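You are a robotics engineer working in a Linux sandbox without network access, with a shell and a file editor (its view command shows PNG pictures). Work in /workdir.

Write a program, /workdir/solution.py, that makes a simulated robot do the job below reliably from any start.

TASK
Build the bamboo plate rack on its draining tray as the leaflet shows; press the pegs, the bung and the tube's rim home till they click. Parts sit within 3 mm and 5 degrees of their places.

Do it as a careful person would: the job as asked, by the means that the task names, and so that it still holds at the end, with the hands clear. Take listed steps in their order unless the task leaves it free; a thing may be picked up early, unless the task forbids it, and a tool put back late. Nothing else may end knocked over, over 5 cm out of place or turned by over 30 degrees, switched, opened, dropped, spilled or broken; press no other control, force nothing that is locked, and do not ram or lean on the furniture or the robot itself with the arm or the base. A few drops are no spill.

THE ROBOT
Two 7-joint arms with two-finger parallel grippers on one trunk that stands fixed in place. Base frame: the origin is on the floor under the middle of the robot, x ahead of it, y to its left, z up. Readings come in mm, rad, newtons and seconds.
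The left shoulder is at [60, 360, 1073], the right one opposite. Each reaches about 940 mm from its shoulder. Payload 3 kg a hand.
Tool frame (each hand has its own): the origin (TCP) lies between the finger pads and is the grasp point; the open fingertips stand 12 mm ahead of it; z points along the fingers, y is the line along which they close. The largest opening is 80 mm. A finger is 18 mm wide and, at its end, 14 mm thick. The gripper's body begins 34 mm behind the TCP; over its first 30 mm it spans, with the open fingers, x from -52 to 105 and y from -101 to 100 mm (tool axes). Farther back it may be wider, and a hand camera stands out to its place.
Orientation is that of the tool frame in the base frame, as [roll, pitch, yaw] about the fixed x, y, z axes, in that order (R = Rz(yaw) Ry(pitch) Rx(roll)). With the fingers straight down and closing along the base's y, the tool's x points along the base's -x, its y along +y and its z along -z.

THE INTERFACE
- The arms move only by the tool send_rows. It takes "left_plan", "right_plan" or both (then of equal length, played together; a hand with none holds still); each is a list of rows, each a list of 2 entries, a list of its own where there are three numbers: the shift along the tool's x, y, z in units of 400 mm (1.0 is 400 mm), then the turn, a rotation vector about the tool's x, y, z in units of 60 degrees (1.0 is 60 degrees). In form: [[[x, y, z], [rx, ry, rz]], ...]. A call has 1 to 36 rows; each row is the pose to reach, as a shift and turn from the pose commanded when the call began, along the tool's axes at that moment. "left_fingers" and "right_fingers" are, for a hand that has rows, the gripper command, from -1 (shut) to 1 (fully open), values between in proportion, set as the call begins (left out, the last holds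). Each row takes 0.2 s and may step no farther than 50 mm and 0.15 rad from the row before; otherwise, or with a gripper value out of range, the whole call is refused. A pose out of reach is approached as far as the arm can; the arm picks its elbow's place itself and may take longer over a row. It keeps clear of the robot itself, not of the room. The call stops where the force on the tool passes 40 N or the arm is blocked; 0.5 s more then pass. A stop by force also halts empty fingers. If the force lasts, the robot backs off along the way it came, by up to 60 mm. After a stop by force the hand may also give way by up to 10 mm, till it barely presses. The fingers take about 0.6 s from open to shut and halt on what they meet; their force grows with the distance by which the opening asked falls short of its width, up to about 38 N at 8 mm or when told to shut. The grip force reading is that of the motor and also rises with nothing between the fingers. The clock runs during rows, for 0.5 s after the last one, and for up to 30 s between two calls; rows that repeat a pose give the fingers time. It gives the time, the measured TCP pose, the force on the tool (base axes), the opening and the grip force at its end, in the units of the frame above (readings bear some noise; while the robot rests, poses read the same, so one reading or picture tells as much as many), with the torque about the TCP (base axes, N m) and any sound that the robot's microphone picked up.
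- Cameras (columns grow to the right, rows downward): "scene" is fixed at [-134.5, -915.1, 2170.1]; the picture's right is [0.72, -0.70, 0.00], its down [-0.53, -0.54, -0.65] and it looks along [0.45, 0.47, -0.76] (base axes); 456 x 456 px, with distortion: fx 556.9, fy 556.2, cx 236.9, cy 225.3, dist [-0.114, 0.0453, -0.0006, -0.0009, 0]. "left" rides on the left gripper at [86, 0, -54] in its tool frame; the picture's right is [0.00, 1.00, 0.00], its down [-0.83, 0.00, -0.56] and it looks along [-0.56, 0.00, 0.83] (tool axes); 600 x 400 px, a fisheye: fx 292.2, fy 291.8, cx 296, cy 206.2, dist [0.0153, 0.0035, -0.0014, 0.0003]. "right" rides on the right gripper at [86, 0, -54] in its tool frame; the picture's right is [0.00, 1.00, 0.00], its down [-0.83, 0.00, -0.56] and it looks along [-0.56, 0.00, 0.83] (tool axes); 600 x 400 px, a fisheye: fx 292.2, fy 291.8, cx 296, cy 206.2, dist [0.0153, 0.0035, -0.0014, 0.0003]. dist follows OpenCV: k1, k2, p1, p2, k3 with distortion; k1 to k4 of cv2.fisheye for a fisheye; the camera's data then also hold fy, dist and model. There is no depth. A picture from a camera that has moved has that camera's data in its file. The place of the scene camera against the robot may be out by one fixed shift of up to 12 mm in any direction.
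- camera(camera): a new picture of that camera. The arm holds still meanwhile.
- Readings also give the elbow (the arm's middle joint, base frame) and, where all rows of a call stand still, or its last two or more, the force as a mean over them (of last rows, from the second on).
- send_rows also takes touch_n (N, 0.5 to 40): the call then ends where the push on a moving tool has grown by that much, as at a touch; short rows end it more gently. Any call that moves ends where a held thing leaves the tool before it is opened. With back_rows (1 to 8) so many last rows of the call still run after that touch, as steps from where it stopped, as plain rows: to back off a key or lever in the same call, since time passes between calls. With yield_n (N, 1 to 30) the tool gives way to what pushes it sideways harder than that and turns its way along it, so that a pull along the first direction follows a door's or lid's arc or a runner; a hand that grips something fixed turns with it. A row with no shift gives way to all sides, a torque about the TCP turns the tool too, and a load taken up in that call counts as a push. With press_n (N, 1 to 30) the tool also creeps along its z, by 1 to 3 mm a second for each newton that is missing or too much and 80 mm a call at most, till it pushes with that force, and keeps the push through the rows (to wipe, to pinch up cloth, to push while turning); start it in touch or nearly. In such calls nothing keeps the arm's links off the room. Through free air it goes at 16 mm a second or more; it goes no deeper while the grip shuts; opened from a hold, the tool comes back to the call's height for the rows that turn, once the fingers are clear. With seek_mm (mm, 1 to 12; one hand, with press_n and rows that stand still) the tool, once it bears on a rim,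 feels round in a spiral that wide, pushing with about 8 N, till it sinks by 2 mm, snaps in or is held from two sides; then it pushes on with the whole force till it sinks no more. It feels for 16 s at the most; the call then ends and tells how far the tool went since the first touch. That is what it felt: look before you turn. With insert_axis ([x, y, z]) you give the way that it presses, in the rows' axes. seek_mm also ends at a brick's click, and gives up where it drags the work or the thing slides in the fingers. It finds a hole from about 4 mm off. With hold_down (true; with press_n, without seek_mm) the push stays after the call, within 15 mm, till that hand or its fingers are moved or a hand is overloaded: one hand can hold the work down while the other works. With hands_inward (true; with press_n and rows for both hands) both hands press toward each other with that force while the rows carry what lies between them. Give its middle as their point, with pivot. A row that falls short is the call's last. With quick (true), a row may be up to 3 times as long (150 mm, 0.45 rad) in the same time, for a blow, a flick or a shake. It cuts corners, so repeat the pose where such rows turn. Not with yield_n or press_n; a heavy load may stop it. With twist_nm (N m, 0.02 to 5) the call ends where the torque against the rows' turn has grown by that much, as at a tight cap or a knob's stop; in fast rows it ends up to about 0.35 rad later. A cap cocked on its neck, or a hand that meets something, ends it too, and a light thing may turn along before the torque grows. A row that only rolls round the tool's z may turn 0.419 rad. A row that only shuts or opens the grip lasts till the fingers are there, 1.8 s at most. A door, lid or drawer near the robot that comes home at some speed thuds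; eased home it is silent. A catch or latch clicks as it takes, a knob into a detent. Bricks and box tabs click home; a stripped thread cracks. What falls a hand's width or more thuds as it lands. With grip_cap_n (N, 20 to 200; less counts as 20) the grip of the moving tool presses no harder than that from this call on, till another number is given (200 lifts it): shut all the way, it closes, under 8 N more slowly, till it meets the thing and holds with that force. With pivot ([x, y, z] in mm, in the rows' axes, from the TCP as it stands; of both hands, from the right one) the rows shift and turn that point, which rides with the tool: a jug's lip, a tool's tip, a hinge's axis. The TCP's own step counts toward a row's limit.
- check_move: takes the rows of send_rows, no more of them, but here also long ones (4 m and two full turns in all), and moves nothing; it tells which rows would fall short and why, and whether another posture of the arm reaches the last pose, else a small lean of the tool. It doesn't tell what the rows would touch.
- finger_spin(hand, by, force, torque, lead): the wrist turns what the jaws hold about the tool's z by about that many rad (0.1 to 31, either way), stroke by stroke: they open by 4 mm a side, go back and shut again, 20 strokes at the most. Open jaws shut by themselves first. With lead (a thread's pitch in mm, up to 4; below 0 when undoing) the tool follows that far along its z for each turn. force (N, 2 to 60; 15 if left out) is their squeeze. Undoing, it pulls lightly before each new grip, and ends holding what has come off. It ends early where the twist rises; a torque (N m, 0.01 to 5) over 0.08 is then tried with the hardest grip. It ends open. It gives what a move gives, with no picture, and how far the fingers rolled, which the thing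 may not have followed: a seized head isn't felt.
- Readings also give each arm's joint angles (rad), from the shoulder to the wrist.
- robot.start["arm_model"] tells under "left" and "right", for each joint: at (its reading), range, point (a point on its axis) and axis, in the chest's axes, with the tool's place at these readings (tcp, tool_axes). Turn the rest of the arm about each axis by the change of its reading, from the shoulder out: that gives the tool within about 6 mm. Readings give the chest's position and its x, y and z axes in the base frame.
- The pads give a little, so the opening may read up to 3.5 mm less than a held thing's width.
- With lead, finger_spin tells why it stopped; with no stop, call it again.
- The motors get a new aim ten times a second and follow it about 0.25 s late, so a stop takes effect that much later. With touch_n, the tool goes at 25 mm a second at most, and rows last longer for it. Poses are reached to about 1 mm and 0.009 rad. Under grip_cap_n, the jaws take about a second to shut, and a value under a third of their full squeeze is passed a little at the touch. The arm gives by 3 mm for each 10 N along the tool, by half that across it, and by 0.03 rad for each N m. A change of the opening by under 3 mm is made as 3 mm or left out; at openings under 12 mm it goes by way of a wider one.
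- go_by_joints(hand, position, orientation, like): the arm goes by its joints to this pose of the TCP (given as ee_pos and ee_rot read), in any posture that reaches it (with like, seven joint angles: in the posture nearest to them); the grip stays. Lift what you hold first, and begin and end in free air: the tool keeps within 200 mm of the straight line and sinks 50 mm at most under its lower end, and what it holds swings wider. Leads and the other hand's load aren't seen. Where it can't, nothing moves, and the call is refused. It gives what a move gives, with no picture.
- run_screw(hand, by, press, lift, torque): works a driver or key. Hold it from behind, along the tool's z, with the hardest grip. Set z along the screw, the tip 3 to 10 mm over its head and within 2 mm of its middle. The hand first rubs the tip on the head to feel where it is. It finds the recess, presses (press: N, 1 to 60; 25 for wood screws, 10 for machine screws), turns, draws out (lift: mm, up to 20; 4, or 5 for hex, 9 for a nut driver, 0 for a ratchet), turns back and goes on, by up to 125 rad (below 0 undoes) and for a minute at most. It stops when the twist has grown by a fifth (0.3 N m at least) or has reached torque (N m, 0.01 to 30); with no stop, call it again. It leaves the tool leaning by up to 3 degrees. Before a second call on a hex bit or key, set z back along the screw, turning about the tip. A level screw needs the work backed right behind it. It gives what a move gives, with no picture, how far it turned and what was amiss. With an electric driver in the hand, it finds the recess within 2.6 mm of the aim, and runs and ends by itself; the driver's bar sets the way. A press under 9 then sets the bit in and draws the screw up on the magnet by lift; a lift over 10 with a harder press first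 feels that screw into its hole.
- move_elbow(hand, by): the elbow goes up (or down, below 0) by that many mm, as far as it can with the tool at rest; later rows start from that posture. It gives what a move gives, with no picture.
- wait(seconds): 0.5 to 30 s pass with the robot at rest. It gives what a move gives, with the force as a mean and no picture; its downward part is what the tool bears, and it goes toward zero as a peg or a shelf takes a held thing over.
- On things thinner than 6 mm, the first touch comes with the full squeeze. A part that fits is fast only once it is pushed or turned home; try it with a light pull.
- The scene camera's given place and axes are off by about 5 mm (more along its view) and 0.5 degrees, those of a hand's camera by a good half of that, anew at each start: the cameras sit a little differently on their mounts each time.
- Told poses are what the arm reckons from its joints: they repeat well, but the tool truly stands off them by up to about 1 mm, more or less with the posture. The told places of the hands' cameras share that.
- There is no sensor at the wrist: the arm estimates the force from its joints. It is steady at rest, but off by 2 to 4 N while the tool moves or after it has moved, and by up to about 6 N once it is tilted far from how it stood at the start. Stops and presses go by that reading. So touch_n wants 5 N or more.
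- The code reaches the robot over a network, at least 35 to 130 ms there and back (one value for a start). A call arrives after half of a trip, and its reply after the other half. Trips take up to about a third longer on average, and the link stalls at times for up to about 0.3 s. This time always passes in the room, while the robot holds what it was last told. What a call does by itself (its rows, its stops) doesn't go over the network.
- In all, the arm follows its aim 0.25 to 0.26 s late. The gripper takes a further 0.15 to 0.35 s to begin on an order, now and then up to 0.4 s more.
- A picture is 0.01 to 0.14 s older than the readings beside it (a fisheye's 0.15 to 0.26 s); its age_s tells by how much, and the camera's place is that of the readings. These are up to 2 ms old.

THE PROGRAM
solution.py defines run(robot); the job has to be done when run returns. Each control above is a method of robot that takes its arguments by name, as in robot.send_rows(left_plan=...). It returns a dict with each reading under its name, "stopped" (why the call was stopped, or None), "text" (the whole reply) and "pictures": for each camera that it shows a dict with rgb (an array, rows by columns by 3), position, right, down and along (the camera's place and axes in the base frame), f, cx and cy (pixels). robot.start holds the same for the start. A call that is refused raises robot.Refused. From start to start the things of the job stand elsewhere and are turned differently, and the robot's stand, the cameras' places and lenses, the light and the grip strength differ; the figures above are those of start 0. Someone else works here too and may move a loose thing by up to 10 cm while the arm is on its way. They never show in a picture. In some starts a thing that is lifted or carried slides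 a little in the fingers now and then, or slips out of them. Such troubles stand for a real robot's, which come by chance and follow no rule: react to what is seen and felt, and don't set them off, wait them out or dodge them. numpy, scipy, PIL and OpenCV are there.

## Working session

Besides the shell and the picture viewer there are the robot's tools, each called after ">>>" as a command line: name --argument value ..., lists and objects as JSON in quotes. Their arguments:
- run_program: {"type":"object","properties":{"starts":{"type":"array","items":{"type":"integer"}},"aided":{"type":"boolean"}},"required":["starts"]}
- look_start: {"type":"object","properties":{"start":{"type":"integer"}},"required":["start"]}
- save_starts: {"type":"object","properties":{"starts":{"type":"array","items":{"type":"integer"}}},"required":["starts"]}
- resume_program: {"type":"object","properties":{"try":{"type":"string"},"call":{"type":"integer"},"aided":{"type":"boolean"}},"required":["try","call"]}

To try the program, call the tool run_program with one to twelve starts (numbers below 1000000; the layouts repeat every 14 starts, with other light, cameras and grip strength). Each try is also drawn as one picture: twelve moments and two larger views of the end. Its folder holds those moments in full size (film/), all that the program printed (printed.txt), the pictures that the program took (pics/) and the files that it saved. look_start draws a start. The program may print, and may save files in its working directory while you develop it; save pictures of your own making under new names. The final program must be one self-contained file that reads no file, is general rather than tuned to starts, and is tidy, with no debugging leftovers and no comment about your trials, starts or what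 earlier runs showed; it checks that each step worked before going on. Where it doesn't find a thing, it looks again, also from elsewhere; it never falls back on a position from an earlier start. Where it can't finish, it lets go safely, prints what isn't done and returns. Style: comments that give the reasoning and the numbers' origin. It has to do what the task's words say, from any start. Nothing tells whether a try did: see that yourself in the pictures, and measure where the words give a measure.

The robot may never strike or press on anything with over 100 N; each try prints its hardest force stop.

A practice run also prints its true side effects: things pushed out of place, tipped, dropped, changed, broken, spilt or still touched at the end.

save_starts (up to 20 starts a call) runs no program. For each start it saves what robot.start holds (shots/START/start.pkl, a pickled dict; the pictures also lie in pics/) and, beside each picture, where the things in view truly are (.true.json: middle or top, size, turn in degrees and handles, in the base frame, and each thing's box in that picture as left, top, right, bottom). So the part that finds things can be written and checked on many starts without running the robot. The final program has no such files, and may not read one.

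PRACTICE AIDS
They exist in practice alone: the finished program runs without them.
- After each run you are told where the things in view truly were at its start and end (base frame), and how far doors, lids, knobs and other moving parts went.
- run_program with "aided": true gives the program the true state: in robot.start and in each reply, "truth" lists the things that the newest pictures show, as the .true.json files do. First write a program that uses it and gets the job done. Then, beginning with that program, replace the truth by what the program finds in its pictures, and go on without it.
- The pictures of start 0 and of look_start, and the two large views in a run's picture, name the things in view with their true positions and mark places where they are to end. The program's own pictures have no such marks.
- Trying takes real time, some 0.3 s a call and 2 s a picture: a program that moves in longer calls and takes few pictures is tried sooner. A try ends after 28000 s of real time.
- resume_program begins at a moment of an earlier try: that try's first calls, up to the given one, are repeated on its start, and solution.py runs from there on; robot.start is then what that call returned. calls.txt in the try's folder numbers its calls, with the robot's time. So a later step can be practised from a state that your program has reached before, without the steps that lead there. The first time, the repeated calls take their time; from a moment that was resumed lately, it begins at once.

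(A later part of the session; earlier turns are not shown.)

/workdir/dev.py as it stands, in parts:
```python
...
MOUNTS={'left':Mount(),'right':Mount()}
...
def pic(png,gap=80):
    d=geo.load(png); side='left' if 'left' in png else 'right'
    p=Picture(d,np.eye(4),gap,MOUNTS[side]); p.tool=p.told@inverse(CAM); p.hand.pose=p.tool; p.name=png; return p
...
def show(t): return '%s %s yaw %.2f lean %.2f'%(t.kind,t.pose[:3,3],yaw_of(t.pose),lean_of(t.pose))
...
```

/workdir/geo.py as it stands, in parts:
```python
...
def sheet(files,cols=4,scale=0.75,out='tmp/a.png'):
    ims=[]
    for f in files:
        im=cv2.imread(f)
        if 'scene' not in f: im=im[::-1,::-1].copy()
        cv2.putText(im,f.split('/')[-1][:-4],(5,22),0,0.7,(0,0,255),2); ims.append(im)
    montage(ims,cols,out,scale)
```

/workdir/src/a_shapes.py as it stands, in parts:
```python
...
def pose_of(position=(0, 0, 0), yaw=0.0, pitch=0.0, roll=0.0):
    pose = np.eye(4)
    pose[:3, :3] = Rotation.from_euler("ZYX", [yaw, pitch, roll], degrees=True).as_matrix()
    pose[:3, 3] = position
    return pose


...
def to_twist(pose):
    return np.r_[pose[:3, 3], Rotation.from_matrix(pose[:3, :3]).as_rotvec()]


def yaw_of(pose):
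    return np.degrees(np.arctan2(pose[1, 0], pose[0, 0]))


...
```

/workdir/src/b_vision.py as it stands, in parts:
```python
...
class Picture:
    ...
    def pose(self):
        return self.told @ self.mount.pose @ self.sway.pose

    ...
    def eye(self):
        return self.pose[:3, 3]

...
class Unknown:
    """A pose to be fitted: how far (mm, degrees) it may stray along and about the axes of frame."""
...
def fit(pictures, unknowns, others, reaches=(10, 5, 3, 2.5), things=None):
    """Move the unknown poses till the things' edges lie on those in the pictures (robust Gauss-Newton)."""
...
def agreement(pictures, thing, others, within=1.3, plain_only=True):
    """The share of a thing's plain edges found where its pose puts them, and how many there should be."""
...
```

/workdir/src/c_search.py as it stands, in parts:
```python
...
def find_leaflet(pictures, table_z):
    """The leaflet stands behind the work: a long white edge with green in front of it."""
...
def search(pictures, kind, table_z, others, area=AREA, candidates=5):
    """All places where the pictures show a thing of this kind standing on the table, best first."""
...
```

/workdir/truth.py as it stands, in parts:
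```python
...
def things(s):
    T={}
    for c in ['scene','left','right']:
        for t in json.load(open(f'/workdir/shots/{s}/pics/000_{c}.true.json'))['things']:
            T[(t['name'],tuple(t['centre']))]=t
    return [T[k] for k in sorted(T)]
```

```bash
cd /workdir && cat src/c_search.py src/d_arm.py
```

```text
# ----------------------------------------------------------------------------
# Searching: top views made from the pictures give rough places, which the edge fit then checks.
# ----------------------------------------------------------------------------

CELL = 2.0
AREA = ((440.0, 1100.0), (-700.0, 720.0))  # x and y of all that the arms could reach on the table


def ramp(values, zero, one):
    return np.clip((values - zero) / (one - zero), 0, 1)


def colour_masks(picture, table_z):
    """How much each pixel is of each colour (0 to 1), and whether it shows the scene at all."""
    if picture.masks is None:
        rows, columns = np.indices(picture.rgb.shape[:2])[:, ::4, ::4]
        pixels = np.stack([columns, rows], axis=-1).reshape(-1, 2).astype(float)
        rays = picture.rays(pixels)
        free = picture.shows(pixels) & np.isinf(cast(picture.eye, rays, solids_of([picture.hand]))[0])
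        free = ndimage.binary_erosion(free.reshape(rows.shape), border_value=1)
        # The table is the least red of what lies in the middle of the work area.
        ground = picture.eye + rays * ((table_z - picture.eye[2]) / np.minimum(rays[:, 2:], -1e-3))
        central = (np.abs(ground[:, 0] - 760) < 220) & (np.abs(ground[:, 1]) < 600)
        looks = cv2.GaussianBlur(picture.looks, (0, 0), 3)[::4, ::4][free & central.reshape(rows.shape)]
        table = np.median(looks[looks[:, 1] < np.percentile(looks[:, 1], 35)], axis=0)
        bright, red, yellow = (picture.looks - table).transpose(2, 0, 1)
        warm = ramp(red, 0.15, 0.32) * ramp(red + yellow, 0.25, 0.45)
        orange = ramp(red, 0.62, 0.8) * ramp(bright, -0.7, -0.4)
        pale = ramp(red - yellow, 0.12, 0.28) * ramp(red + yellow, 0.4, 0.25)
        picture.masks = dict(wood=warm * (1 - orange), orange=orange, grey=pale, white=pale * ramp(bright, 0.25, 0.6),
                             seen=cv2.resize(free.astype(np.float32), picture.rgb.shape[1::-1]))
    return picture.masks


def top_view(pictures, colour, table_z, height, area):
    """A colour's share on the level at this height, over all pictures; 0.5 where none shows it."""
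    xs, ys = np.meshgrid(*(np.arange(low, high, CELL) for low, high in area), indexing="ij")
    points = np.stack([xs, ys, np.full_like(xs, table_z + height)], axis=-1)
    total, weights = np.full(xs.shape, 0.5e-4), np.full(xs.shape, 1e-4)
    for picture in pictures:
        masks, pixels = colour_masks(picture, table_z), picture.project(points)
        # Steep views count most: they show the least of a thing's sides.
        steepness = np.maximum(unit(picture.eye - points)[..., 2], 0)
        weight = (sample(masks["seen"], pixels) > 0.99) * picture.shows(pixels) * steepness ** 4
        total += weight * sample(masks[colour].astype(np.float32), pixels)
        weights += weight
    return (total / weights).astype(np.float32)


def match(view, inside, outside, yaw):
    """Score each place by the colour's share in the inside points less that in the outside ones."""
    size = int(np.ceil(np.linalg.norm(outside, axis=1).max() / CELL)) + 1
    kernel, turn = np.zeros((2 * size + 1,) * 2, np.float32), pose_of(yaw=yaw)[:2, :2]
    for points, sign in ((inside, 1), (outside, -1)):
        cells = np.round(points @ turn.T / CELL).astype(int) + size
        np.add.at(kernel, (cells[:, 0], cells[:, 1]), sign / len(points))
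    return cv2.filter2D(view, -1, kernel, borderType=cv2.BORDER_REPLICATE)


def best_places(view, inside, outside, yaws, area, count):
    """The best few (score, x, y, yaw), at least 16 mm apart."""
    best, best_yaw = np.full(view.shape, -np.inf), np.zeros(view.shape)
    for yaw in yaws:
        score = match(view, inside, outside, yaw)
        best_yaw[score > best] = yaw
        best = np.maximum(best, score)
    peaks = np.argwhere(best == ndimage.maximum_filter(best, 17))
    peaks = sorted(peaks, key=lambda cell: -best[tuple(cell)])[:count]
    return [(best[i, j], area[0][0] + i * CELL, area[1][0] + j * CELL, best_yaw[i, j]) for i, j in peaks]


def flat_grid(half_x, half_y):
    return np.stack(np.meshgrid(np.arange(-half_x, half_x + 1), np.arange(-half_y, half_y + 1)), -1).reshape(-1, 2)


def outline_points(thing, height):
    """Points just inside and just outside a thing's cut at this height."""
    grid = flat_grid(*np.ceil([thing.shape.radius + 14] * 2))
    distance = distance_to(thing, np.c_[grid, np.full(len(grid), height)])
    return grid[(distance < -0.9) & (distance > -14)], grid[(distance > 3) & (distance < 11)]


def find_leaflet(pictures, table_z):
    """The leaflet stands behind the work: a long white edge with green in front of it."""
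    area = ((820.0, 1180.0), AREA[1])
    band = flat_grid(5, 225)
    ends = np.vstack([flat_grid(5, 8) + [8, sign * 240] for sign in (-1, 1)] * 12)
    view = top_view(pictures, "white", table_z, 6, area)
    places = best_places(view, band + [14, 0], np.vstack([band - [8, 0], ends]), np.arange(-30, 31, 2), area, 1)
    score, x, y, yaw = places[0]
    return Thing("leaflet", pose_of((x, y, table_z), yaw)) if score > 0.35 else None


# For each kind: its colour, the height of the cut that is matched, and the angle after which that cut repeats.
SEARCH = {"tray": ("white", 2.0, 180), "holder": ("wood", 13.0, 180), "rail": ("wood", 19.0, 180),
          "foot": ("wood", 14.0, 180), "tube": ("wood", 100.0, 0), "bung": ("orange", 16.0, 0),
          "rim": ("white", 10.5, 180), "sieve": ("grey", 7.0, 0)}


def nearest_pictures(pictures, thing, count=3):
    showing = [picture for picture in pictures if picture.shows(picture.project(thing.middle), margin=10)]
    return sorted(showing, key=lambda picture: np.linalg.norm(picture.eye - thing.middle))[:count]


def search(pictures, kind, table_z, others, area=AREA, candidates=5):
    """All places where the pictures show a thing of this kind standing on the table, best first."""
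    colour, height, period = SEARCH[kind]
    inside, outside = outline_points(Thing(kind, np.eye(4)), height)
    view = top_view(pictures, colour, table_z, height, area)
    if kind == "tube":  # only the tube is wood both low down and this high up
        view = np.minimum(view, top_view(pictures, colour, table_z, 50.0, area))
    step = np.clip(150 / SHAPES[kind].radius, 2, 6)
    found = []
    for score, x, y, yaw in best_places(view, inside, outside, np.arange(0, max(period, 1), step), area, candidates):
        if score < 0.15:
            break
        for turn in (0, 180) if kind == "tray" else (0,):
            thing = Thing(kind, pose_of((x, y, table_z), yaw + turn))
            views = nearest_pictures(pictures, thing)
            if not views or clearance(thing.middle[None], 0, others) < 3:
                continue
            fit(views, [lying_flat(thing)], others, reaches=(8, 5, 3))
            share, total = agreement(views, thing, others, within=2.0, plain_only=kind != "tray")
            if total > 8:
                found.append((share, thing))
    return sorted(found, key=lambda entry: -entry[0])


# ----------------------------------------------------------------------------
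# The arms: reach, the room that a hand takes up, and moves.
# ----------------------------------------------------------------------------

FINGERS_DOWN = pose_of(pitch=180.0)
# Link lengths from arm_model: upper arm, forearm, and the wrist's offsets across and along the tool.
UPPER_ARM, FOREARM, WRIST_ACROSS, WRIST_ALONG = 326.6, 392.7, 88.0, 207.0
FULL_OPENING = 80.0


def tool_pose(position, yaw, tilt=0.0, roll=0.0):
    """At yaw 0 the camera is on the robot's side of the fingers; tilt above 0 raises the camera."""
    return pose_of(position, yaw, tilt, roll) @ FINGERS_DOWN


def hand_points(gap):
    """Points on the surface of the hand (tool frame), measured in pictures by the other hand."""
    def block(xs, ys, zs, step):
        axes = [np.linspace(*ends, int(abs(ends[1] - ends[0]) / step) + 2) for ends in (xs, ys, zs)]
        return np.stack(np.meshgrid(*axes), axis=-1).reshape(-1, 3)

    parts = [block(both(19), both(92), (-34, -34.1), 12), block(both(26), both(102), (-48, -48.1), 14),
             block((-52, -28), both(16), (-43, -88), 16), block((80, 112), both(14), (-66, -78), 12),
             block((88, 100), both(14), (-47, -47.1), 10)]
    for sign in (-1, 1):
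        inner = gap / 2
        parts.append(block(both(9), (sign * inner, sign * (inner + 14)), (-6, 12), 8))
        parts.append(block(both(9.5), (sign * (inner + 10), sign * (inner + 20)), (-18, -18.1), 8))
        parts.append(block(both(10), (sign * (inner + 8), sign * (inner + 26)), (-29, -29.1), 8))
    return np.unique(np.round(np.vstack(parts) * 2) / 2, axis=0)


class Arm:
    def __init__(self, link, side):
        self.link, self.side = link, side
        self.sign = 1 if side == "left" else -1
        model, start = link.robot.start["arm_model"][side], link.robot.start
        self.shoulder = np.array(start["chest position"]) + np.array(model["point"][0]) @ np.array(start["chest axes"])
        self.mount = Mount()

    def reading(self, name):
        return self.link.reply[f"{self.side}_{name}"]

    @property
    def tool(self):
        roll, pitch, yaw = np.degrees(self.reading("ee_rot"))
        return pose_of(self.reading("ee_pos"), yaw, pitch, roll)

    @property
    def gap(self):
        return self.reading("finger_gap")

    def posture(self, tools):
        """Reach to spare (mm), wrist bend and roll to spare (degrees), and balls that cover the wrist.

        The arm is taken to lie in the plane of the shoulder and the tool's axis, where it reaches farthest.
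        """
        axis, offset = tools[..., :3, 2], tools[..., :3, 3] - self.shoulder
        along = np.sum(offset * axis, axis=-1, keepdims=True)
        outward = unit(offset - along * axis)
        across = np.sum(offset * outward, axis=-1, keepdims=True)
        span = np.hypot(along - WRIST_ALONG, across - WRIST_ACROSS)
        at_wrist = np.arccos(np.clip((span ** 2 + FOREARM ** 2 - UPPER_ARM ** 2) / (2 * span * FOREARM), -1, 1))
        # The forearm's axis passes 12 degrees off the line from the elbow to the wrist.
        bend = np.arctan2(across - WRIST_ACROSS, along - WRIST_ALONG) - at_wrist - np.radians(12)
        roll = np.degrees(np.arctan2(np.sum(outward * tools[..., :3, 1], axis=-1),
                                     -np.sum(outward * tools[..., :3, 0], axis=-1)))
        # The last joint turns from -119 to 209 degrees (mirrored on the left); the one before bends to -33.
        roll_spare = 164 - np.abs(wrapped(self.sign * roll - 45))
        tip, forearm = tools[..., :3, 3], np.cos(bend) * axis + np.sin(bend) * outward
        wrist, hinge = tip - WRIST_ALONG * axis - WRIST_ACROSS * outward, np.cross(axis, outward)
        balls = np.stack([tip - 140 * axis, tip - WRIST_ALONG * axis, wrist - 50 * hinge, wrist + 50 * hinge,
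                          wrist - 90 * forearm, wrist - 180 * forearm], axis=-2)
        return (UPPER_ARM + FOREARM - span)[..., 0], np.degrees(bend[..., 0]) + 33, roll_spare, balls

    def angles(self, tool):
        """Yaw, tilt and roll, the yaw counted the way that the wrist can turn."""
        angles = Rotation.from_matrix((tool @ FINGERS_DOWN)[:3, :3]).as_euler("ZYX", degrees=True)
        offset = tool[:3, 3] - self.shoulder
        middle = np.degrees(np.arctan2(offset[1], offset[0])) - self.sign * 45
        angles[0] = middle + wrapped(angles[0] - middle)
        return angles

    def within_reach(self, tool, spare=12.0):
        """The pose, drawn toward the shoulder or pushed from it as far as reach and the wrist's bend demand."""
        inward = unit((self.shoulder - tool[:3, 3]) * [1, 1, 0])
        for _ in range(100):
            reach, bend, _, _ = self.posture(tool)
            if reach >= spare and bend >= 6:
                break
            tool = shifted(tool, 2 * inward if reach < spare else -2 * inward)
        return tool

    def line(self, start, end, step=40.0, spare=None):
        """Poses on a straight way, close enough for rows; with spare, bent so as to stay within reach."""
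        first, last = (np.r_[tool[:3, 3], self.angles(tool)] for tool in (start, end))
        count = max(1, int(np.ceil(max(np.linalg.norm((last - first)[:3]) / step,
                                       np.linalg.norm((last - first)[3:]) / 7.5))))
        way = [tool_pose(values[:3], *values[3:]) for values in np.linspace(first, last, count + 1)[1:]]
        if spare is None:
            return way
        way = [start] + [self.within_reach(tool, spare) for tool in way[:-1]] + [end]
        return [tool for pair in zip(way, way[1:]) for tool in self.line(*pair, step=step + 5)]

    def rows(self, way):
        """Poses as rows: shifts in units of 400 mm and turns in units of 60 degrees, in the tool's axes."""
        twists = [to_twist(inverse(self.tool) @ tool) for tool in way]
        return [[list(twist[:3] / 400), list(twist[3:] / (np.pi / 3))] for twist in twists]

    def follow(self, way, opening=None, settle=1, **options):
        """Send the poses, 18 a call so that no call turns by half a turn; returns why it stopped, if it did."""
        way = list(way) + [way[-1]] * settle
        if opening is not None:
            options[f"{self.side}_fingers"] = float(np.clip(2 * opening / FULL_OPENING - 1, -1, 1))
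        while way:
            count = len(way) if len(way) <= 20 else 18
            part, way = way[:count], way[count:]
            first = to_twist(inverse(self.tool) @ part[0])
            if np.linalg.norm(first[:3]) > 49 or np.linalg.norm(first[3:]) > 0.148:
                return "the arm fell short of its way"
            reply = self.link.call("send_rows", **{f"{self.side}_plan": self.rows(part)}, **options)
            if reply["stopped"]:
                return reply["stopped"]
        return None

    def move(self, goal, step=40.0, **options):
        return self.follow(self.line(self.tool, goal, step), **options)

    def set_fingers(self, opening, rows=5):
        return self.follow([self.tool], opening, settle=rows - 1)

    def picture(self):
        data = self.link.call("camera", camera=self.side)["pictures"][self.side]
        return Picture(data, self.tool, self.gap, self.mount)


class Link:
    """The robot, with its latest readings."""

    def __init__(self, robot):
        self.robot, self.reply = robot, dict(robot.start)
        self.sounds = []

    def call(self, name, **arguments):
        reply = getattr(self.robot, name)(**arguments)
        self.reply.update(reply)
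        self.sounds += [line for line in reply["text"].lower().splitlines() if "sound" in line or "heard" in line]
        return reply
```

```bash
cd /workdir && cat dev.py geo.py truth.py mk.sh py tmp/survey.py
```

```text
import glob,os,json,sys
exec(''.join(open(f).read() for f in sorted(glob.glob('/workdir/src/*.py'))))
import geo
from geo import montage
np.set_printoptions(precision=2,suppress=True,linewidth=170)
MOUNTS={'left':Mount(),'right':Mount()}
CAM=np.eye(4); CAM[:3,:3]=Rotation.from_matrix(np.array([[0,1,0],[-.8272,0,-.5619],[-.5619,0,.8272]]).T).as_matrix(); CAM[:3,3]=[86,0,-54]
def pic(png,gap=80):
    d=geo.load(png); side='left' if 'left' in png else 'right'
    p=Picture(d,np.eye(4),gap,MOUNTS[side]); p.tool=p.told@inverse(CAM); p.hand.pose=p.tool; p.name=png; return p
def draw(p,things,others=(),scale=2,crop=None,reach=3,gain=1.0):
    im=cv2.resize(np.clip(p.rgb[:,:,::-1]*gain,0,255).astype(np.uint8),None,fx=scale,fy=scale,interpolation=cv2.INTER_CUBIC); allp=[]
    for t in things:
        e=find_edges(p,expected_edges(p,t,[o for o in list(things)+list(others) if o is not t]),reach)
        for q,n,o,f,pl in zip(e['pixels'],e['normals'],e['offset'],e['found'],e['plain']):
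            c=(0,255,0) if f and abs(o)<0.7 else (0,255,255) if f and abs(o)<1.3 else (0,0,255) if pl else (255,0,255)
            x=(q+.5)*scale-.5; cv2.circle(im,(int(x[0]*16),int(x[1]*16)),int(16*max(1,scale/3)),c,-1,cv2.LINE_AA,4); allp.append(x)
    if crop and allp:
        a=np.array(allp); lo=np.maximum(a.min(0)-crop,0).astype(int); hi=(a.max(0)+crop).astype(int); im=im[lo[1]:hi[1],lo[0]:hi[0]]
    return np.ascontiguousarray(im[::-1,::-1])
def show(t): return '%s %s yaw %.2f lean %.2f'%(t.kind,t.pose[:3,3],yaw_of(t.pose),lean_of(t.pose))
def fitdims(ps,make,x0,others=(),pose=None,prior=2.0,iters=4,reach=3):
    """least squares over free shape numbers; make(x) -> Thing with the same sample layout"""
    x=np.array(x0,float)
    for it in range(iters):
        t=make(x); rows=[];res=[];W=[]
        for p in ps:
            e=find_edges(p,expected_edges(p,t,list(others)),reach if it else reach+2); f=e['found']
            if not f.any(): continue
            eye=apply(inverse(t.pose),p.eye); P0,_=t.shape.edges_from(eye)
            from scipy.spatial import cKDTree
            J=[]
            for k in range(len(x)):
                y=x.copy(); y[k]+=1e-3; t2=make(y); P1,_=t2.shape.edges_from(apply(inverse(t2.pose),p.eye))
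                idx=cKDTree(P1).query(e['points'][f])[1]
                d=(p.project(apply(t2.pose,P1[idx]))-e['pixels'][f])/1e-3
                J.append(np.sum(d*e['normals'][f],1))
            J=np.array(J).T; ok=np.abs(J).max(1)<30
            rows.append(J[ok]); res.append(e['offset'][f][ok]); W.append(e['weight'][f][ok])
        J=np.vstack(rows); r=np.concatenate(res); w=np.concatenate(W); dx=np.zeros(len(x))
        for sc in (2,1,0.7,0.7):
            ww=w/(1+((r-J@dx)/sc)**2)**2
            A=J.T@(J*ww[:,None])+np.eye(len(x))/prior**2
            dx=np.linalg.solve(A,J.T@(ww*r)+(np.array(x0)-x)/prior**2)
        x+=dx
    return x,np.sqrt(np.diag(np.linalg.inv(A)))*0.5
import numpy as np, cv2, json, pickle
def load(png):
    d=json.load(open(png.replace('.png','.json')))
    for k in ('position','right','down','along','dist'): d[k]=np.array(d[k],float)
    d['rgb']=cv2.imread(png)[:,:,::-1].copy()
    return d
def axes(p):
    R=np.array([p['right'],p['down'],p['along']],float)
    u,s,vt=np.linalg.svd(R); return u@vt
def project(p,X):
    X=np.asarray(X,float); sh=X.shape[:-1]
    c=(X.reshape(-1,3)-p['position'])@axes(p).T
    k=p['dist']
    if p['model']=='fisheye':
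        r=np.hypot(c[:,0],c[:,1]); t=np.arctan2(r,c[:,2]); t2=t*t
        s=t*(1+t2*(k[0]+t2*(k[1]+t2*(k[2]+t2*k[3]))))/np.maximum(r,1e-9)
        x,y=c[:,0]*s,c[:,1]*s
    else:
        a,b=c[:,0]/c[:,2],c[:,1]/c[:,2]; r2=a*a+b*b
        g=1+r2*(k[0]+r2*(k[1]+r2*k[4]))
        x=a*g+2*k[2]*a*b+k[3]*(r2+2*a*a); y=b*g+k[2]*(r2+2*b*b)+2*k[3]*a*b
    return np.stack([p['f']*x+p['cx'],p['fy']*y+p['cy']],-1).reshape(sh+(2,))
def rays(p,uv):
    uv=np.asarray(uv,float).reshape(-1,2)
    K=np.array([[p['f'],0,p['cx']],[0,p['fy'],p['cy']],[0,0,1]])
    if p['model']=='fisheye':
        x=(uv[:,0]-p['cx'])/p['f']; y=(uv[:,1]-p['cy'])/p['fy']; td=np.hypot(x,y); t=td.copy(); k=p['dist']
        for _ in range(10):
            t2=t*t; t=td/(1+t2*(k[0]+t2*(k[1]+t2*(k[2]+t2*k[3]))))
        s=np.sin(t)/np.maximum(td,1e-9); c=np.stack([x*s,y*s,np.cos(t)],-1)
    else:
        n=cv2.undistortPoints(uv[:,None],K,np.array(p['dist']))[:,0]; c=np.c_[n,np.ones(len(n))]; c/=np.linalg.norm(c,axis=1)[:,None]
    return c@axes(p)
def onz(p,uv,z):
    d=rays(p,uv); return p['position']+d*((z-p['position'][2])/d[:,2])[:,None]
def ortho(p,z,x0,x1,y0,y1,res):
    """top view: up = +x, left = +y"""
    xs=np.arange(x1,x0,-res); ys=np.arange(y1,y0,-res)
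    X,Y=np.meshgrid(xs,ys,indexing='ij')
    uv=project(p,np.stack([X,Y,np.full_like(X,z)],-1)).astype(np.float32)
    return cv2.remap(p['rgb'],uv[...,0],uv[...,1],cv2.INTER_CUBIC)
def plane(p,o,eu,ev,u0,u1,v0,v1,res,grid=0):
    """picture of the plane o+u*eu+v*ev; u to the right, v up"""
    us=np.arange(u0,u1,res); vs=np.arange(v1,v0,-res)
    U,V=np.meshgrid(us,vs)
    X=np.array(o,float)+U[...,None]*np.array(eu,float)+V[...,None]*np.array(ev,float)
    uv=project(p,X).astype(np.float32)
    im=cv2.remap(p['rgb'],uv[...,0],uv[...,1],cv2.INTER_CUBIC)[:,:,::-1].copy()
    if grid:
        for u in np.arange(np.ceil(u0/grid)*grid,u1,grid):
            for v in np.arange(np.ceil(v0/grid)*grid,v1,grid):
                cv2.circle(im,(int(round((u-u0)/res)),int(round((v1-v)/res))),3 if u==0 or v==0 else 1,(0,0,255),-1)
    return im
def montage(ims,cols,out='tmp/a.png',scale=1):
    h=max(i.shape[0] for i in ims); w=max(i.shape[1] for i in ims)
    ims=[np.pad(i,((0,h-i.shape[0]),(0,w-i.shape[1]),(0,0))) for i in ims]
    while len(ims)%cols: ims.append(ims[0]*0)
    m=np.vstack([np.hstack(ims[i:i+cols]) for i in range(0,len(ims),cols)])
    if scale!=1: m=cv2.resize(m,None,fx=scale,fy=scale,interpolation=cv2.INTER_CUBIC if scale>1 else cv2.INTER_AREA)
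    cv2.imwrite(out,m)
def sheet(files,cols=4,scale=0.75,out='tmp/a.png'):
    ims=[]
    for f in files:
        im=cv2.imread(f)
        if 'scene' not in f: im=im[::-1,::-1].copy()
        cv2.putText(im,f.split('/')[-1][:-4],(5,22),0,0.7,(0,0,255),2); ims.append(im)
    montage(ims,cols,out,scale)
import json
def things(s):
    T={}
    for c in ['scene','left','right']:
        for t in json.load(open(f'/workdir/shots/{s}/pics/000_{c}.true.json'))['things']:
            T[(t['name'],tuple(t['centre']))]=t
    return [T[k] for k in sorted(T)]
#!/bin/sh
# build solution.py from the sources, plus an optional trial tail
cd /workdir; cat src/*.py > solution.py; for f in "$@"; do cat $f >> solution.py; done; python3 -m py_compile solution.py
#!/bin/sh
cd /workdir; PYTHONPATH=$PYTHONPATH:/workdir exec python3 "$@"

import pickle
def run(robot):
    link=Link(robot); out=[]
    arms=[Arm(link,'left'),Arm(link,'right')]
    def go(a,t):
        s=a.follow(a.line(a.tool,t,spare=12),settle=2); p=a.posture(t)
        print(a.side,link.reply['time'],s,np.round(to_twist(inverse(a.tool)@t),3),np.round(p[:3]),np.round(np.degrees(a.reading('joint angles'))))
    for a in arms: go(a,tool_pose((400,a.sign*480,1080),0))
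    for a in arms:
        for y,x in ((470,690),(260,720),(50,690)):
            go(a,tool_pose((x,a.sign*y,1030),180,34)); a.picture(); out.append((a.side,a.tool,a.gap))
        go(a,tool_pose((640,a.sign*100,950),-a.sign*90,10)); a.picture(); out.append((a.side,a.tool,a.gap))
        go(a,tool_pose((690,a.sign*80,950),0,5)); a.picture(); out.append((a.side,a.tool,a.gap))
        go(a,tool_pose((400,a.sign*480,1080),0))
```

View /workdir/start0/pics/000_scene.png

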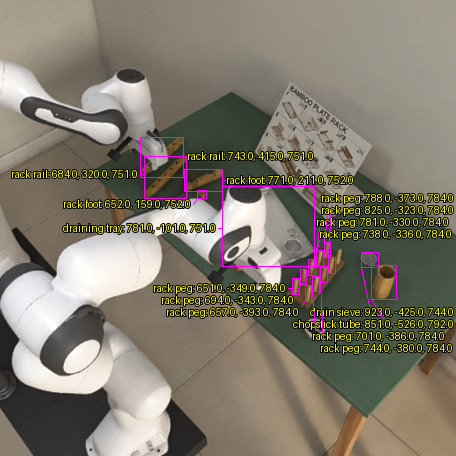

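```bash
cd /workdir && ls runs/008_start4 runs/008_start4/pics && ./py -c "
import geo,glob
geo.sheet(sorted(glob.glob('runs/008_start4/pics/*_left.png')+glob.glob('runs/008_start4/pics/*_right.png')),4,0.75)
from truth import things
for t in things(4): print(t)
"
```

```text
runs/008_start4:
calls.txt
film
film.png
pics
printed.txt
solution.py

runs/008_start4/pics:
000_left.json
000_left.png
000_right.json
000_right.png
000_scene.json
000_scene.png
007_left.json
007_left.png
009_left.json
009_left.png
011_left.json
011_left.png
014_left.json
014_left.png
016_left.json
016_left.png
022_right.json
022_right.png
024_right.json
024_right.png
026_right.json
026_right.png
029_right.json
029_right.png
031_right.json
031_right.png
{'name': 'chopstick tube', 'centre': [892.0, -231.0, 792.0], 'size': [54.0, 54.0, 105.0], 'yaw': -20.0, 'tilt': 0, 'foot_top_z': [740.0, 845.0], 'box': [350, 282, 392, 344]}
{'name': 'drain sieve', 'centre': [583.0, -537.0, 744.0], 'size': [54.0, 54.0, 9.0], 'yaw': -25.0, 'tilt': 0, 'foot_top_z': [740.0, 749.0], 'box': [159, 130, 198, 169]}
{'name': 'draining tray', 'centre': [763.0, -51.0, 751.0], 'size': [330.0, 190.0, 23.0], 'yaw': -179.0, 'tilt': 0, 'foot_top_z': [740.0, 763.0], 'box': [402, 157, 533, 304]}
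{'name': 'rack foot', 'centre': [609.0, 151.0, 752.0], 'size': [150.0, 20.0, 24.0], 'yaw': 151.0, 'tilt': 0, 'foot_top_z': [740.0, 764.0], 'box': [535, 133, 597, 210]}
{'name': 'rack foot', 'centre': [832.0, 93.0, 752.0], 'size': [150.0, 20.0, 24.0], 'yaw': -3.0, 'tilt': 0, 'foot_top_z': [740.0, 764.0], 'box': [486, 234, 529, 292]}
{'name': 'rack peg', 'centre': [717.0, -385.0, 784.0], 'size': [13.0, 13.0, 80.0], 'yaw': -68.0, 'tilt': 0, 'foot_top_z': [744.0, 823.0], 'box': [280, 227, 291, 263]}
{'name': 'rack peg', 'centre': [734.0, -426.0, 784.0], 'size': [13.0, 13.0, 80.0], 'yaw': -68.0, 'tilt': 0, 'foot_top_z': [744.0, 823.0], 'box': [252, 236, 265, 271]}
{'name': 'rack peg', 'centre': [758.0, -368.0, 784.0], 'size': [13.0, 13.0, 80.0], 'yaw': -68.0, 'tilt': 0, 'foot_top_z': [744.0, 823.0], 'box': [293, 246, 302, 281]}
{'name': 'rack peg', 'centre': [775.0, -409.0, 784.0], 'size': [13.0, 13.0, 80.0], 'yaw': -68.0, 'tilt': 0, 'foot_top_z': [744.0, 823.0], 'box': [266, 254, 277, 289]}
{'name': 'rack peg', 'centre': [799.0, -352.0, 784.0], 'size': [13.0, 13.0, 80.0], 'yaw': -68.0, 'tilt': 0, 'foot_top_z': [744.0, 823.0], 'box': [304, 264, 313, 298]}
{'name': 'rack peg', 'centre': [816.0, -392.0, 784.0], 'size': [13.0, 13.0, 80.0], 'yaw': -68.0, 'tilt': 0, 'foot_top_z': [744.0, 823.0], 'box': [278, 270, 287, 305]}
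{'name': 'rack peg', 'centre': [839.0, -335.0, 784.0], 'size': [13.0, 13.0, 80.0], 'yaw': -68.0, 'tilt': 0, 'foot_top_z': [744.0, 823.0], 'box': [312, 280, 322, 313]}
{'name': 'rack peg', 'centre': [856.0, -376.0, 784.0], 'size': [13.0, 13.0, 80.0], 'yaw': -68.0, 'tilt': 0, 'foot_top_z': [744.0, 823.0], 'box': [290, 286, 297, 318]}
{'name': 'rack peg', 'centre': [880.0, -318.0, 784.0], 'size': [13.0, 13.0, 80.0], 'yaw': -68.0, 'tilt': 0, 'foot_top_z': [744.0, 823.0], 'box': [319, 293, 330, 326]}
{'name': 'rack rail', 'centre': [711.0, 373.0, 751.0], 'size': [226.0, 22.0, 22.0], 'yaw': 135.0, 'tilt': 0, 'foot_top_z': [740.0, 762.0], 'box': [566, 180, 629, 250]}
{'name': 'rack rail', 'centre': [760.0, 245.0, 751.0], 'size': [226.0, 22.0, 22.0], 'yaw': 0.0, 'tilt': 0, 'foot_top_z': [740.0, 762.0], 'box': [537, 189, 590, 274]}
```

View /workdir/tmp/a.png

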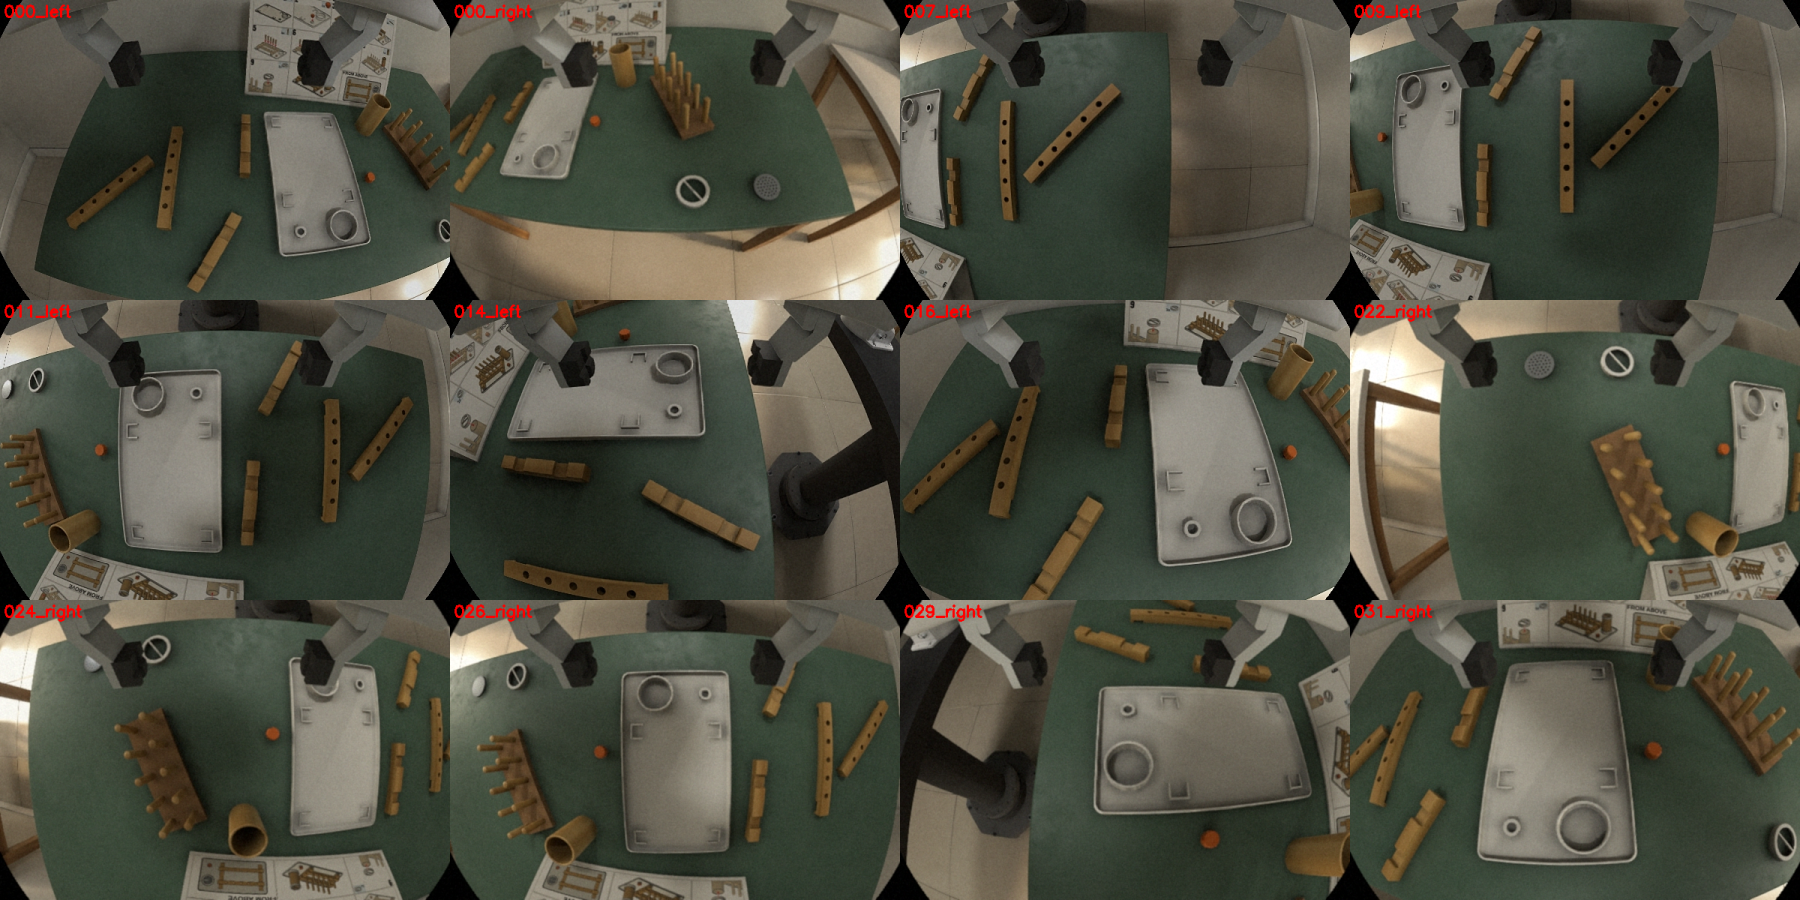

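```bash
cd /workdir && cat > tmp/t3.py <<'E'
from dev import *
import time
from truth import things
for s in (4,8,12):
    MOUNTS['left'].pose=np.eye(4); MOUNTS['right'].pose=np.eye(4)
    ps=[pic(f) for f in sorted(glob.glob(f'runs/008_start{s}/pics/*_left.png')+glob.glob(f'runs/008_start{s}/pics/*_right.png')) if '000_' not in f]
    t0=time.time()
    r=search(ps,'tray',740,[],candidates=2); print(s,[(round(a,2),show(b)) for a,b in r],time.time()-t0)
    tray=r[0][1]
    un=[Unknown(tray,(20,20,5),(0.05,0.05,5),pose_of(tray.middle))]+[Unknown(m,4,0.5,np.eye(4)) for m in MOUNTS.values()]+[Unknown(p.sway,0.5,0.1,np.eye(4)) for p in ps]
    fit(ps,un,[],reaches=(10,6,4,3,2.5))
    print(show(tray),[to_twist(m.pose)*[1,1,1,57.3,57.3,57.3] for m in MOUNTS.values()],agreement(ps,tray,[]),time.time()-t0)
    z=tray.pose[2,3]
    lf=find_leaflet(ps,z); print(show(lf),time.time()-t0)
    others=[tray,lf]
    for kind,n in (('tube',1),('holder',1),('rail',2),('foot',2),('bung',1),('rim',1),('sieve',1)):
        r=search(ps,kind,z,others)
        print(kind,[(round(a,2),np.round(b.pose[:2,3],1).tolist(),round(yaw_of(b.pose))) for a,b in r],round(time.time()-t0,1))
        others+= [b for a,b in r[:n]]
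    print([(t['name'][-5:],t['centre'][:2],t['yaw']) for t in things(s) if 'peg' not in t['name']])
E
./py tmp/t3.py
```

```text
4 [(np.float64(0.82), 'tray [764.61 -50.73 740.  ] yaw -179.27 lean 0.00'), (np.float64(0.74), 'tray [764.52 -50.72 740.  ] yaw 0.75 lean 0.00'), (np.float64(0.18), 'tray [837.14 -98.57 740.  ] yaw -89.10 lean 0.00'), (np.float64(0.17), 'tray [837.07 -93.29 740.  ] yaw 90.98 lean 0.00')] 2.32741641998291
tray [763.01 -51.83 742.45] yaw -179.27 lean 0.03 [array([-1.93,  2.13, -1.13,  0.13, -0.24, -0.49]), array([-0.62,  0.05, -1.1 ,  0.06,  0.21,  0.02])] (np.float64(0.9095155898000495), np.float64(1586.5769798349488)) 3.0631561279296875
leaflet [ 970.   -132.    742.45] yaw -4.00 lean 0.00 3.433776617050171
tube [(np.float64(0.92), [893.1, -232.0], 2), (np.float64(0.15), [759.7, -409.8], -7), (np.float64(0.15), [739.7, -416.0], 0), (np.float64(0.0), [496.0, -282.0], 0)] 4.1
holder [(np.float64(0.7), [808.4, -373.4], 23), (np.float64(0.27), [751.2, 220.5], -2), (np.float64(0.24), [766.4, 220.3], -2), (np.float64(0.1), [710.4, 370.2], 152), (np.float64(0.09), [892.4, -302.3], 75)] 5.5
rail [(np.float64(0.93), [758.3, 244.5], 0), (np.float64(0.63), [708.5, 371.5], 135), (np.float64(0.39), [839.6, 94.1], 177), (np.float64(0.31), [800.0, 96.1], 177), (np.float64(0.24), [631.0, 138.3], 152)] 7.2
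foot [(np.float64(0.93), [830.6, 94.1], 177), (np.float64(0.82), [607.8, 150.7], 152)] 8.3
bung [(np.float64(1.0), [740.8, -184.2], 0), (np.float64(0.0), [558.0, -614.0], 0), (np.float64(0.0), [496.0, -304.0], 0), (np.float64(0.0), [1082.0, 280.0], 0), (np.float64(0.0), [490.0, 308.0], 0)] 8.7
rim [(np.float64(0.88), [896.8, 16.2], 44), (np.float64(0.81), [580.6, -398.7], 40)] 9.5
sieve [(np.float64(0.81), [582.4, -540.9], 0)] 9.8
[(' tube', [892.0, -231.0], -20.0), ('sieve', [583.0, -537.0], -25.0), (' tray', [763.0, -51.0], -179.0), (' foot', [609.0, 151.0], 151.0), (' foot', [832.0, 93.0], -3.0), (' rail', [711.0, 373.0], 135.0), (' rail', [760.0, 245.0], 0.0)]
8 [(np.float64(0.63), 'tray [759.46  38.4  740.  ] yaw -91.50 lean 0.00'), (np.float64(0.51), 'tray [759.73  38.97 740.  ] yaw 88.60 lean 0.00'), (np.float64(0.22), 'tray [698.55 110.44 740.  ] yaw -1.11 lean 0.00'), (np.float64(0.16), 'tray [712.86 110.27 740.  ] yaw 178.81 lean 0.00')] 2.338421583175659
tray [757.69  35.47 743.99] yaw -91.59 lean 0.03 [array([ 0.03, -2.52,  5.48, -0.23, -0.23,  0.32]), array([-0.95, -0.9 , -1.55, -0.03, -0.22,  0.45])] (np.float64(0.9373050183230398), np.float64(1599.1685333485575)) 3.00528621673584
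leaflet [878.   -84.   743.99] yaw -2.00 lean 0.00 3.371610641479492
tube [(np.float64(0.87), [816.1, -418.8], -2), (np.float64(0.19), [661.4, -623.1], 0), (np.float64(0.17), [635.3, -619.1], 0), (np.float64(0.12), [816.9, -209.3], 0), (np.float64(0.0), [496.0, -276.0], 0)] 4.0
holder [(np.float64(0.74), [758.7, -194.9], 0), (np.float64(0.52), [829.4, -195.4], 0), (np.float64(0.21), [780.4, 356.2], 2), (np.float64(0.17), [679.2, 352.2], 4), (np.float64(0.14), [727.9, 354.1], 3)] 5.5
rail [(np.float64(0.94), [705.0, 472.7], 16), (np.float64(0.65), [787.4, 377.0], 0), (np.float64(0.45), [857.9, 274.0], 174), (np.float64(0.33), [857.1, 274.4], 174), (np.float64(0.23), [613.1, 337.2], 176)] 7.1
foot [(np.float64(0.71), [849.7, 274.4], 174), (np.float64(0.58), [650.9, 334.2], 176)] 8.2
bung [(np.float64(1.0), [718.4, -271.8], 0), (np.float64(0.0), [494.0, -302.0], 0), (np.float64(0.0), [554.0, -606.0], 0), (np.float64(0.0), [500.0, 310.0], 0)] 8.6
rim [(np.float64(1.0), [826.7, 169.3], 5), (np.float64(0.94), [576.7, -20.2], 163), (np.float64(0.23), [629.5, -623.8], 64), (np.float64(0.04), [448.1, 37.0], 158)] 9.4
sieve [(np.float64(0.87), [696.6, -348.7], 0)] 9.7
[(' tube', [819.0, -418.0], 54.0), ('sieve', [699.0, -350.0], -119.0), (' tray', [758.0, 36.0], -91.0), (' foot', [650.0, 332.0], -4.0), (' foot', [849.0, 274.0], -6.0), (' rail', [703.0, 469.0], 17.0), (' rail', [786.0, 376.0], 1.0)]
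12 [(np.float64(0.54), 'tray [764.46  92.11 740.  ] yaw -8.51 lean 0.00'), (np.float64(0.4), 'tray [764.5   92.12 740.  ] yaw 171.50 lean 0.00'), (np.float64(0.11), 'tray [683.12  38.35 740.  ] yaw 81.33 lean 0.00'), (np.float64(0.08), 'tray [685.13  50.94 740.  ] yaw -98.60 lean 0.00')] 2.3014769554138184
tray [763.2   93.04 744.99] yaw -8.50 lean 0.05 [array([-0.26,  1.22, -4.06, -0.1 ,  0.22,  0.1 ]), array([-0.02,  2.59, -2.32, -0.29, -0.09,  0.11])] (np.float64(0.917545045242732), np.float64(1575.9930436310167)) 2.9978692531585693
leaflet [982.    -2.   744.99] yaw -4.00 lean 0.00 3.383657217025757
tube [(np.float64(0.98), [956.1, -328.5], 0), (np.float64(0.16), [809.8, -235.1], -10), (np.float64(0.1), [768.2, -234.0], 0), (np.float64(0.0), [622.0, -628.0], 0)] 4.1
holder [(np.float64(0.79), [755.5, -225.2], 178), (np.float64(0.19), [811.8, 389.0], 6), (np.float64(0.11), [793.2, 478.8], 3), (np.float64(0.05), [992.9, -363.4], 123)] 5.5
rail [(np.float64(0.89), [797.0, 488.1], 14), (np.float64(0.68), [816.6, 409.7], 3), (np.float64(0.34), [611.2, 340.1], 164), (np.float64(0.31), [661.3, 325.5], 164), (np.float64(0.23), [884.2, 312.9], 165)] 7.2
foot [(np.float64(0.76), [636.1, 331.4], 164), (np.float64(0.67), [876.5, 314.0], 165)] 8.3
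bung [(np.float64(0.98), [555.8, -292.5], 0), (np.float64(0.0), [550.0, 612.0], 0), (np.float64(0.0), [492.0, 306.0], 0)] 8.7
rim [(np.float64(0.96), [727.5, -365.8], 58), (np.float64(0.27), [594.2, -673.6], 89), (np.float64(0.22), [616.2, -673.6], 74)] 9.5
sieve [(np.float64(0.77), [917.8, -418.0], 0)] 9.8
[(' tube', [957.0, -329.0], 111.0), ('sieve', [921.0, -418.0], -144.0), (' tray', [764.0, 93.0], -8.0), (' foot', [636.0, 330.0], -16.0), (' foot', [876.0, 313.0], 165.0), (' rail', [797.0, 484.0], 15.0), (' rail', [816.0, 408.0], -177.0)]
```

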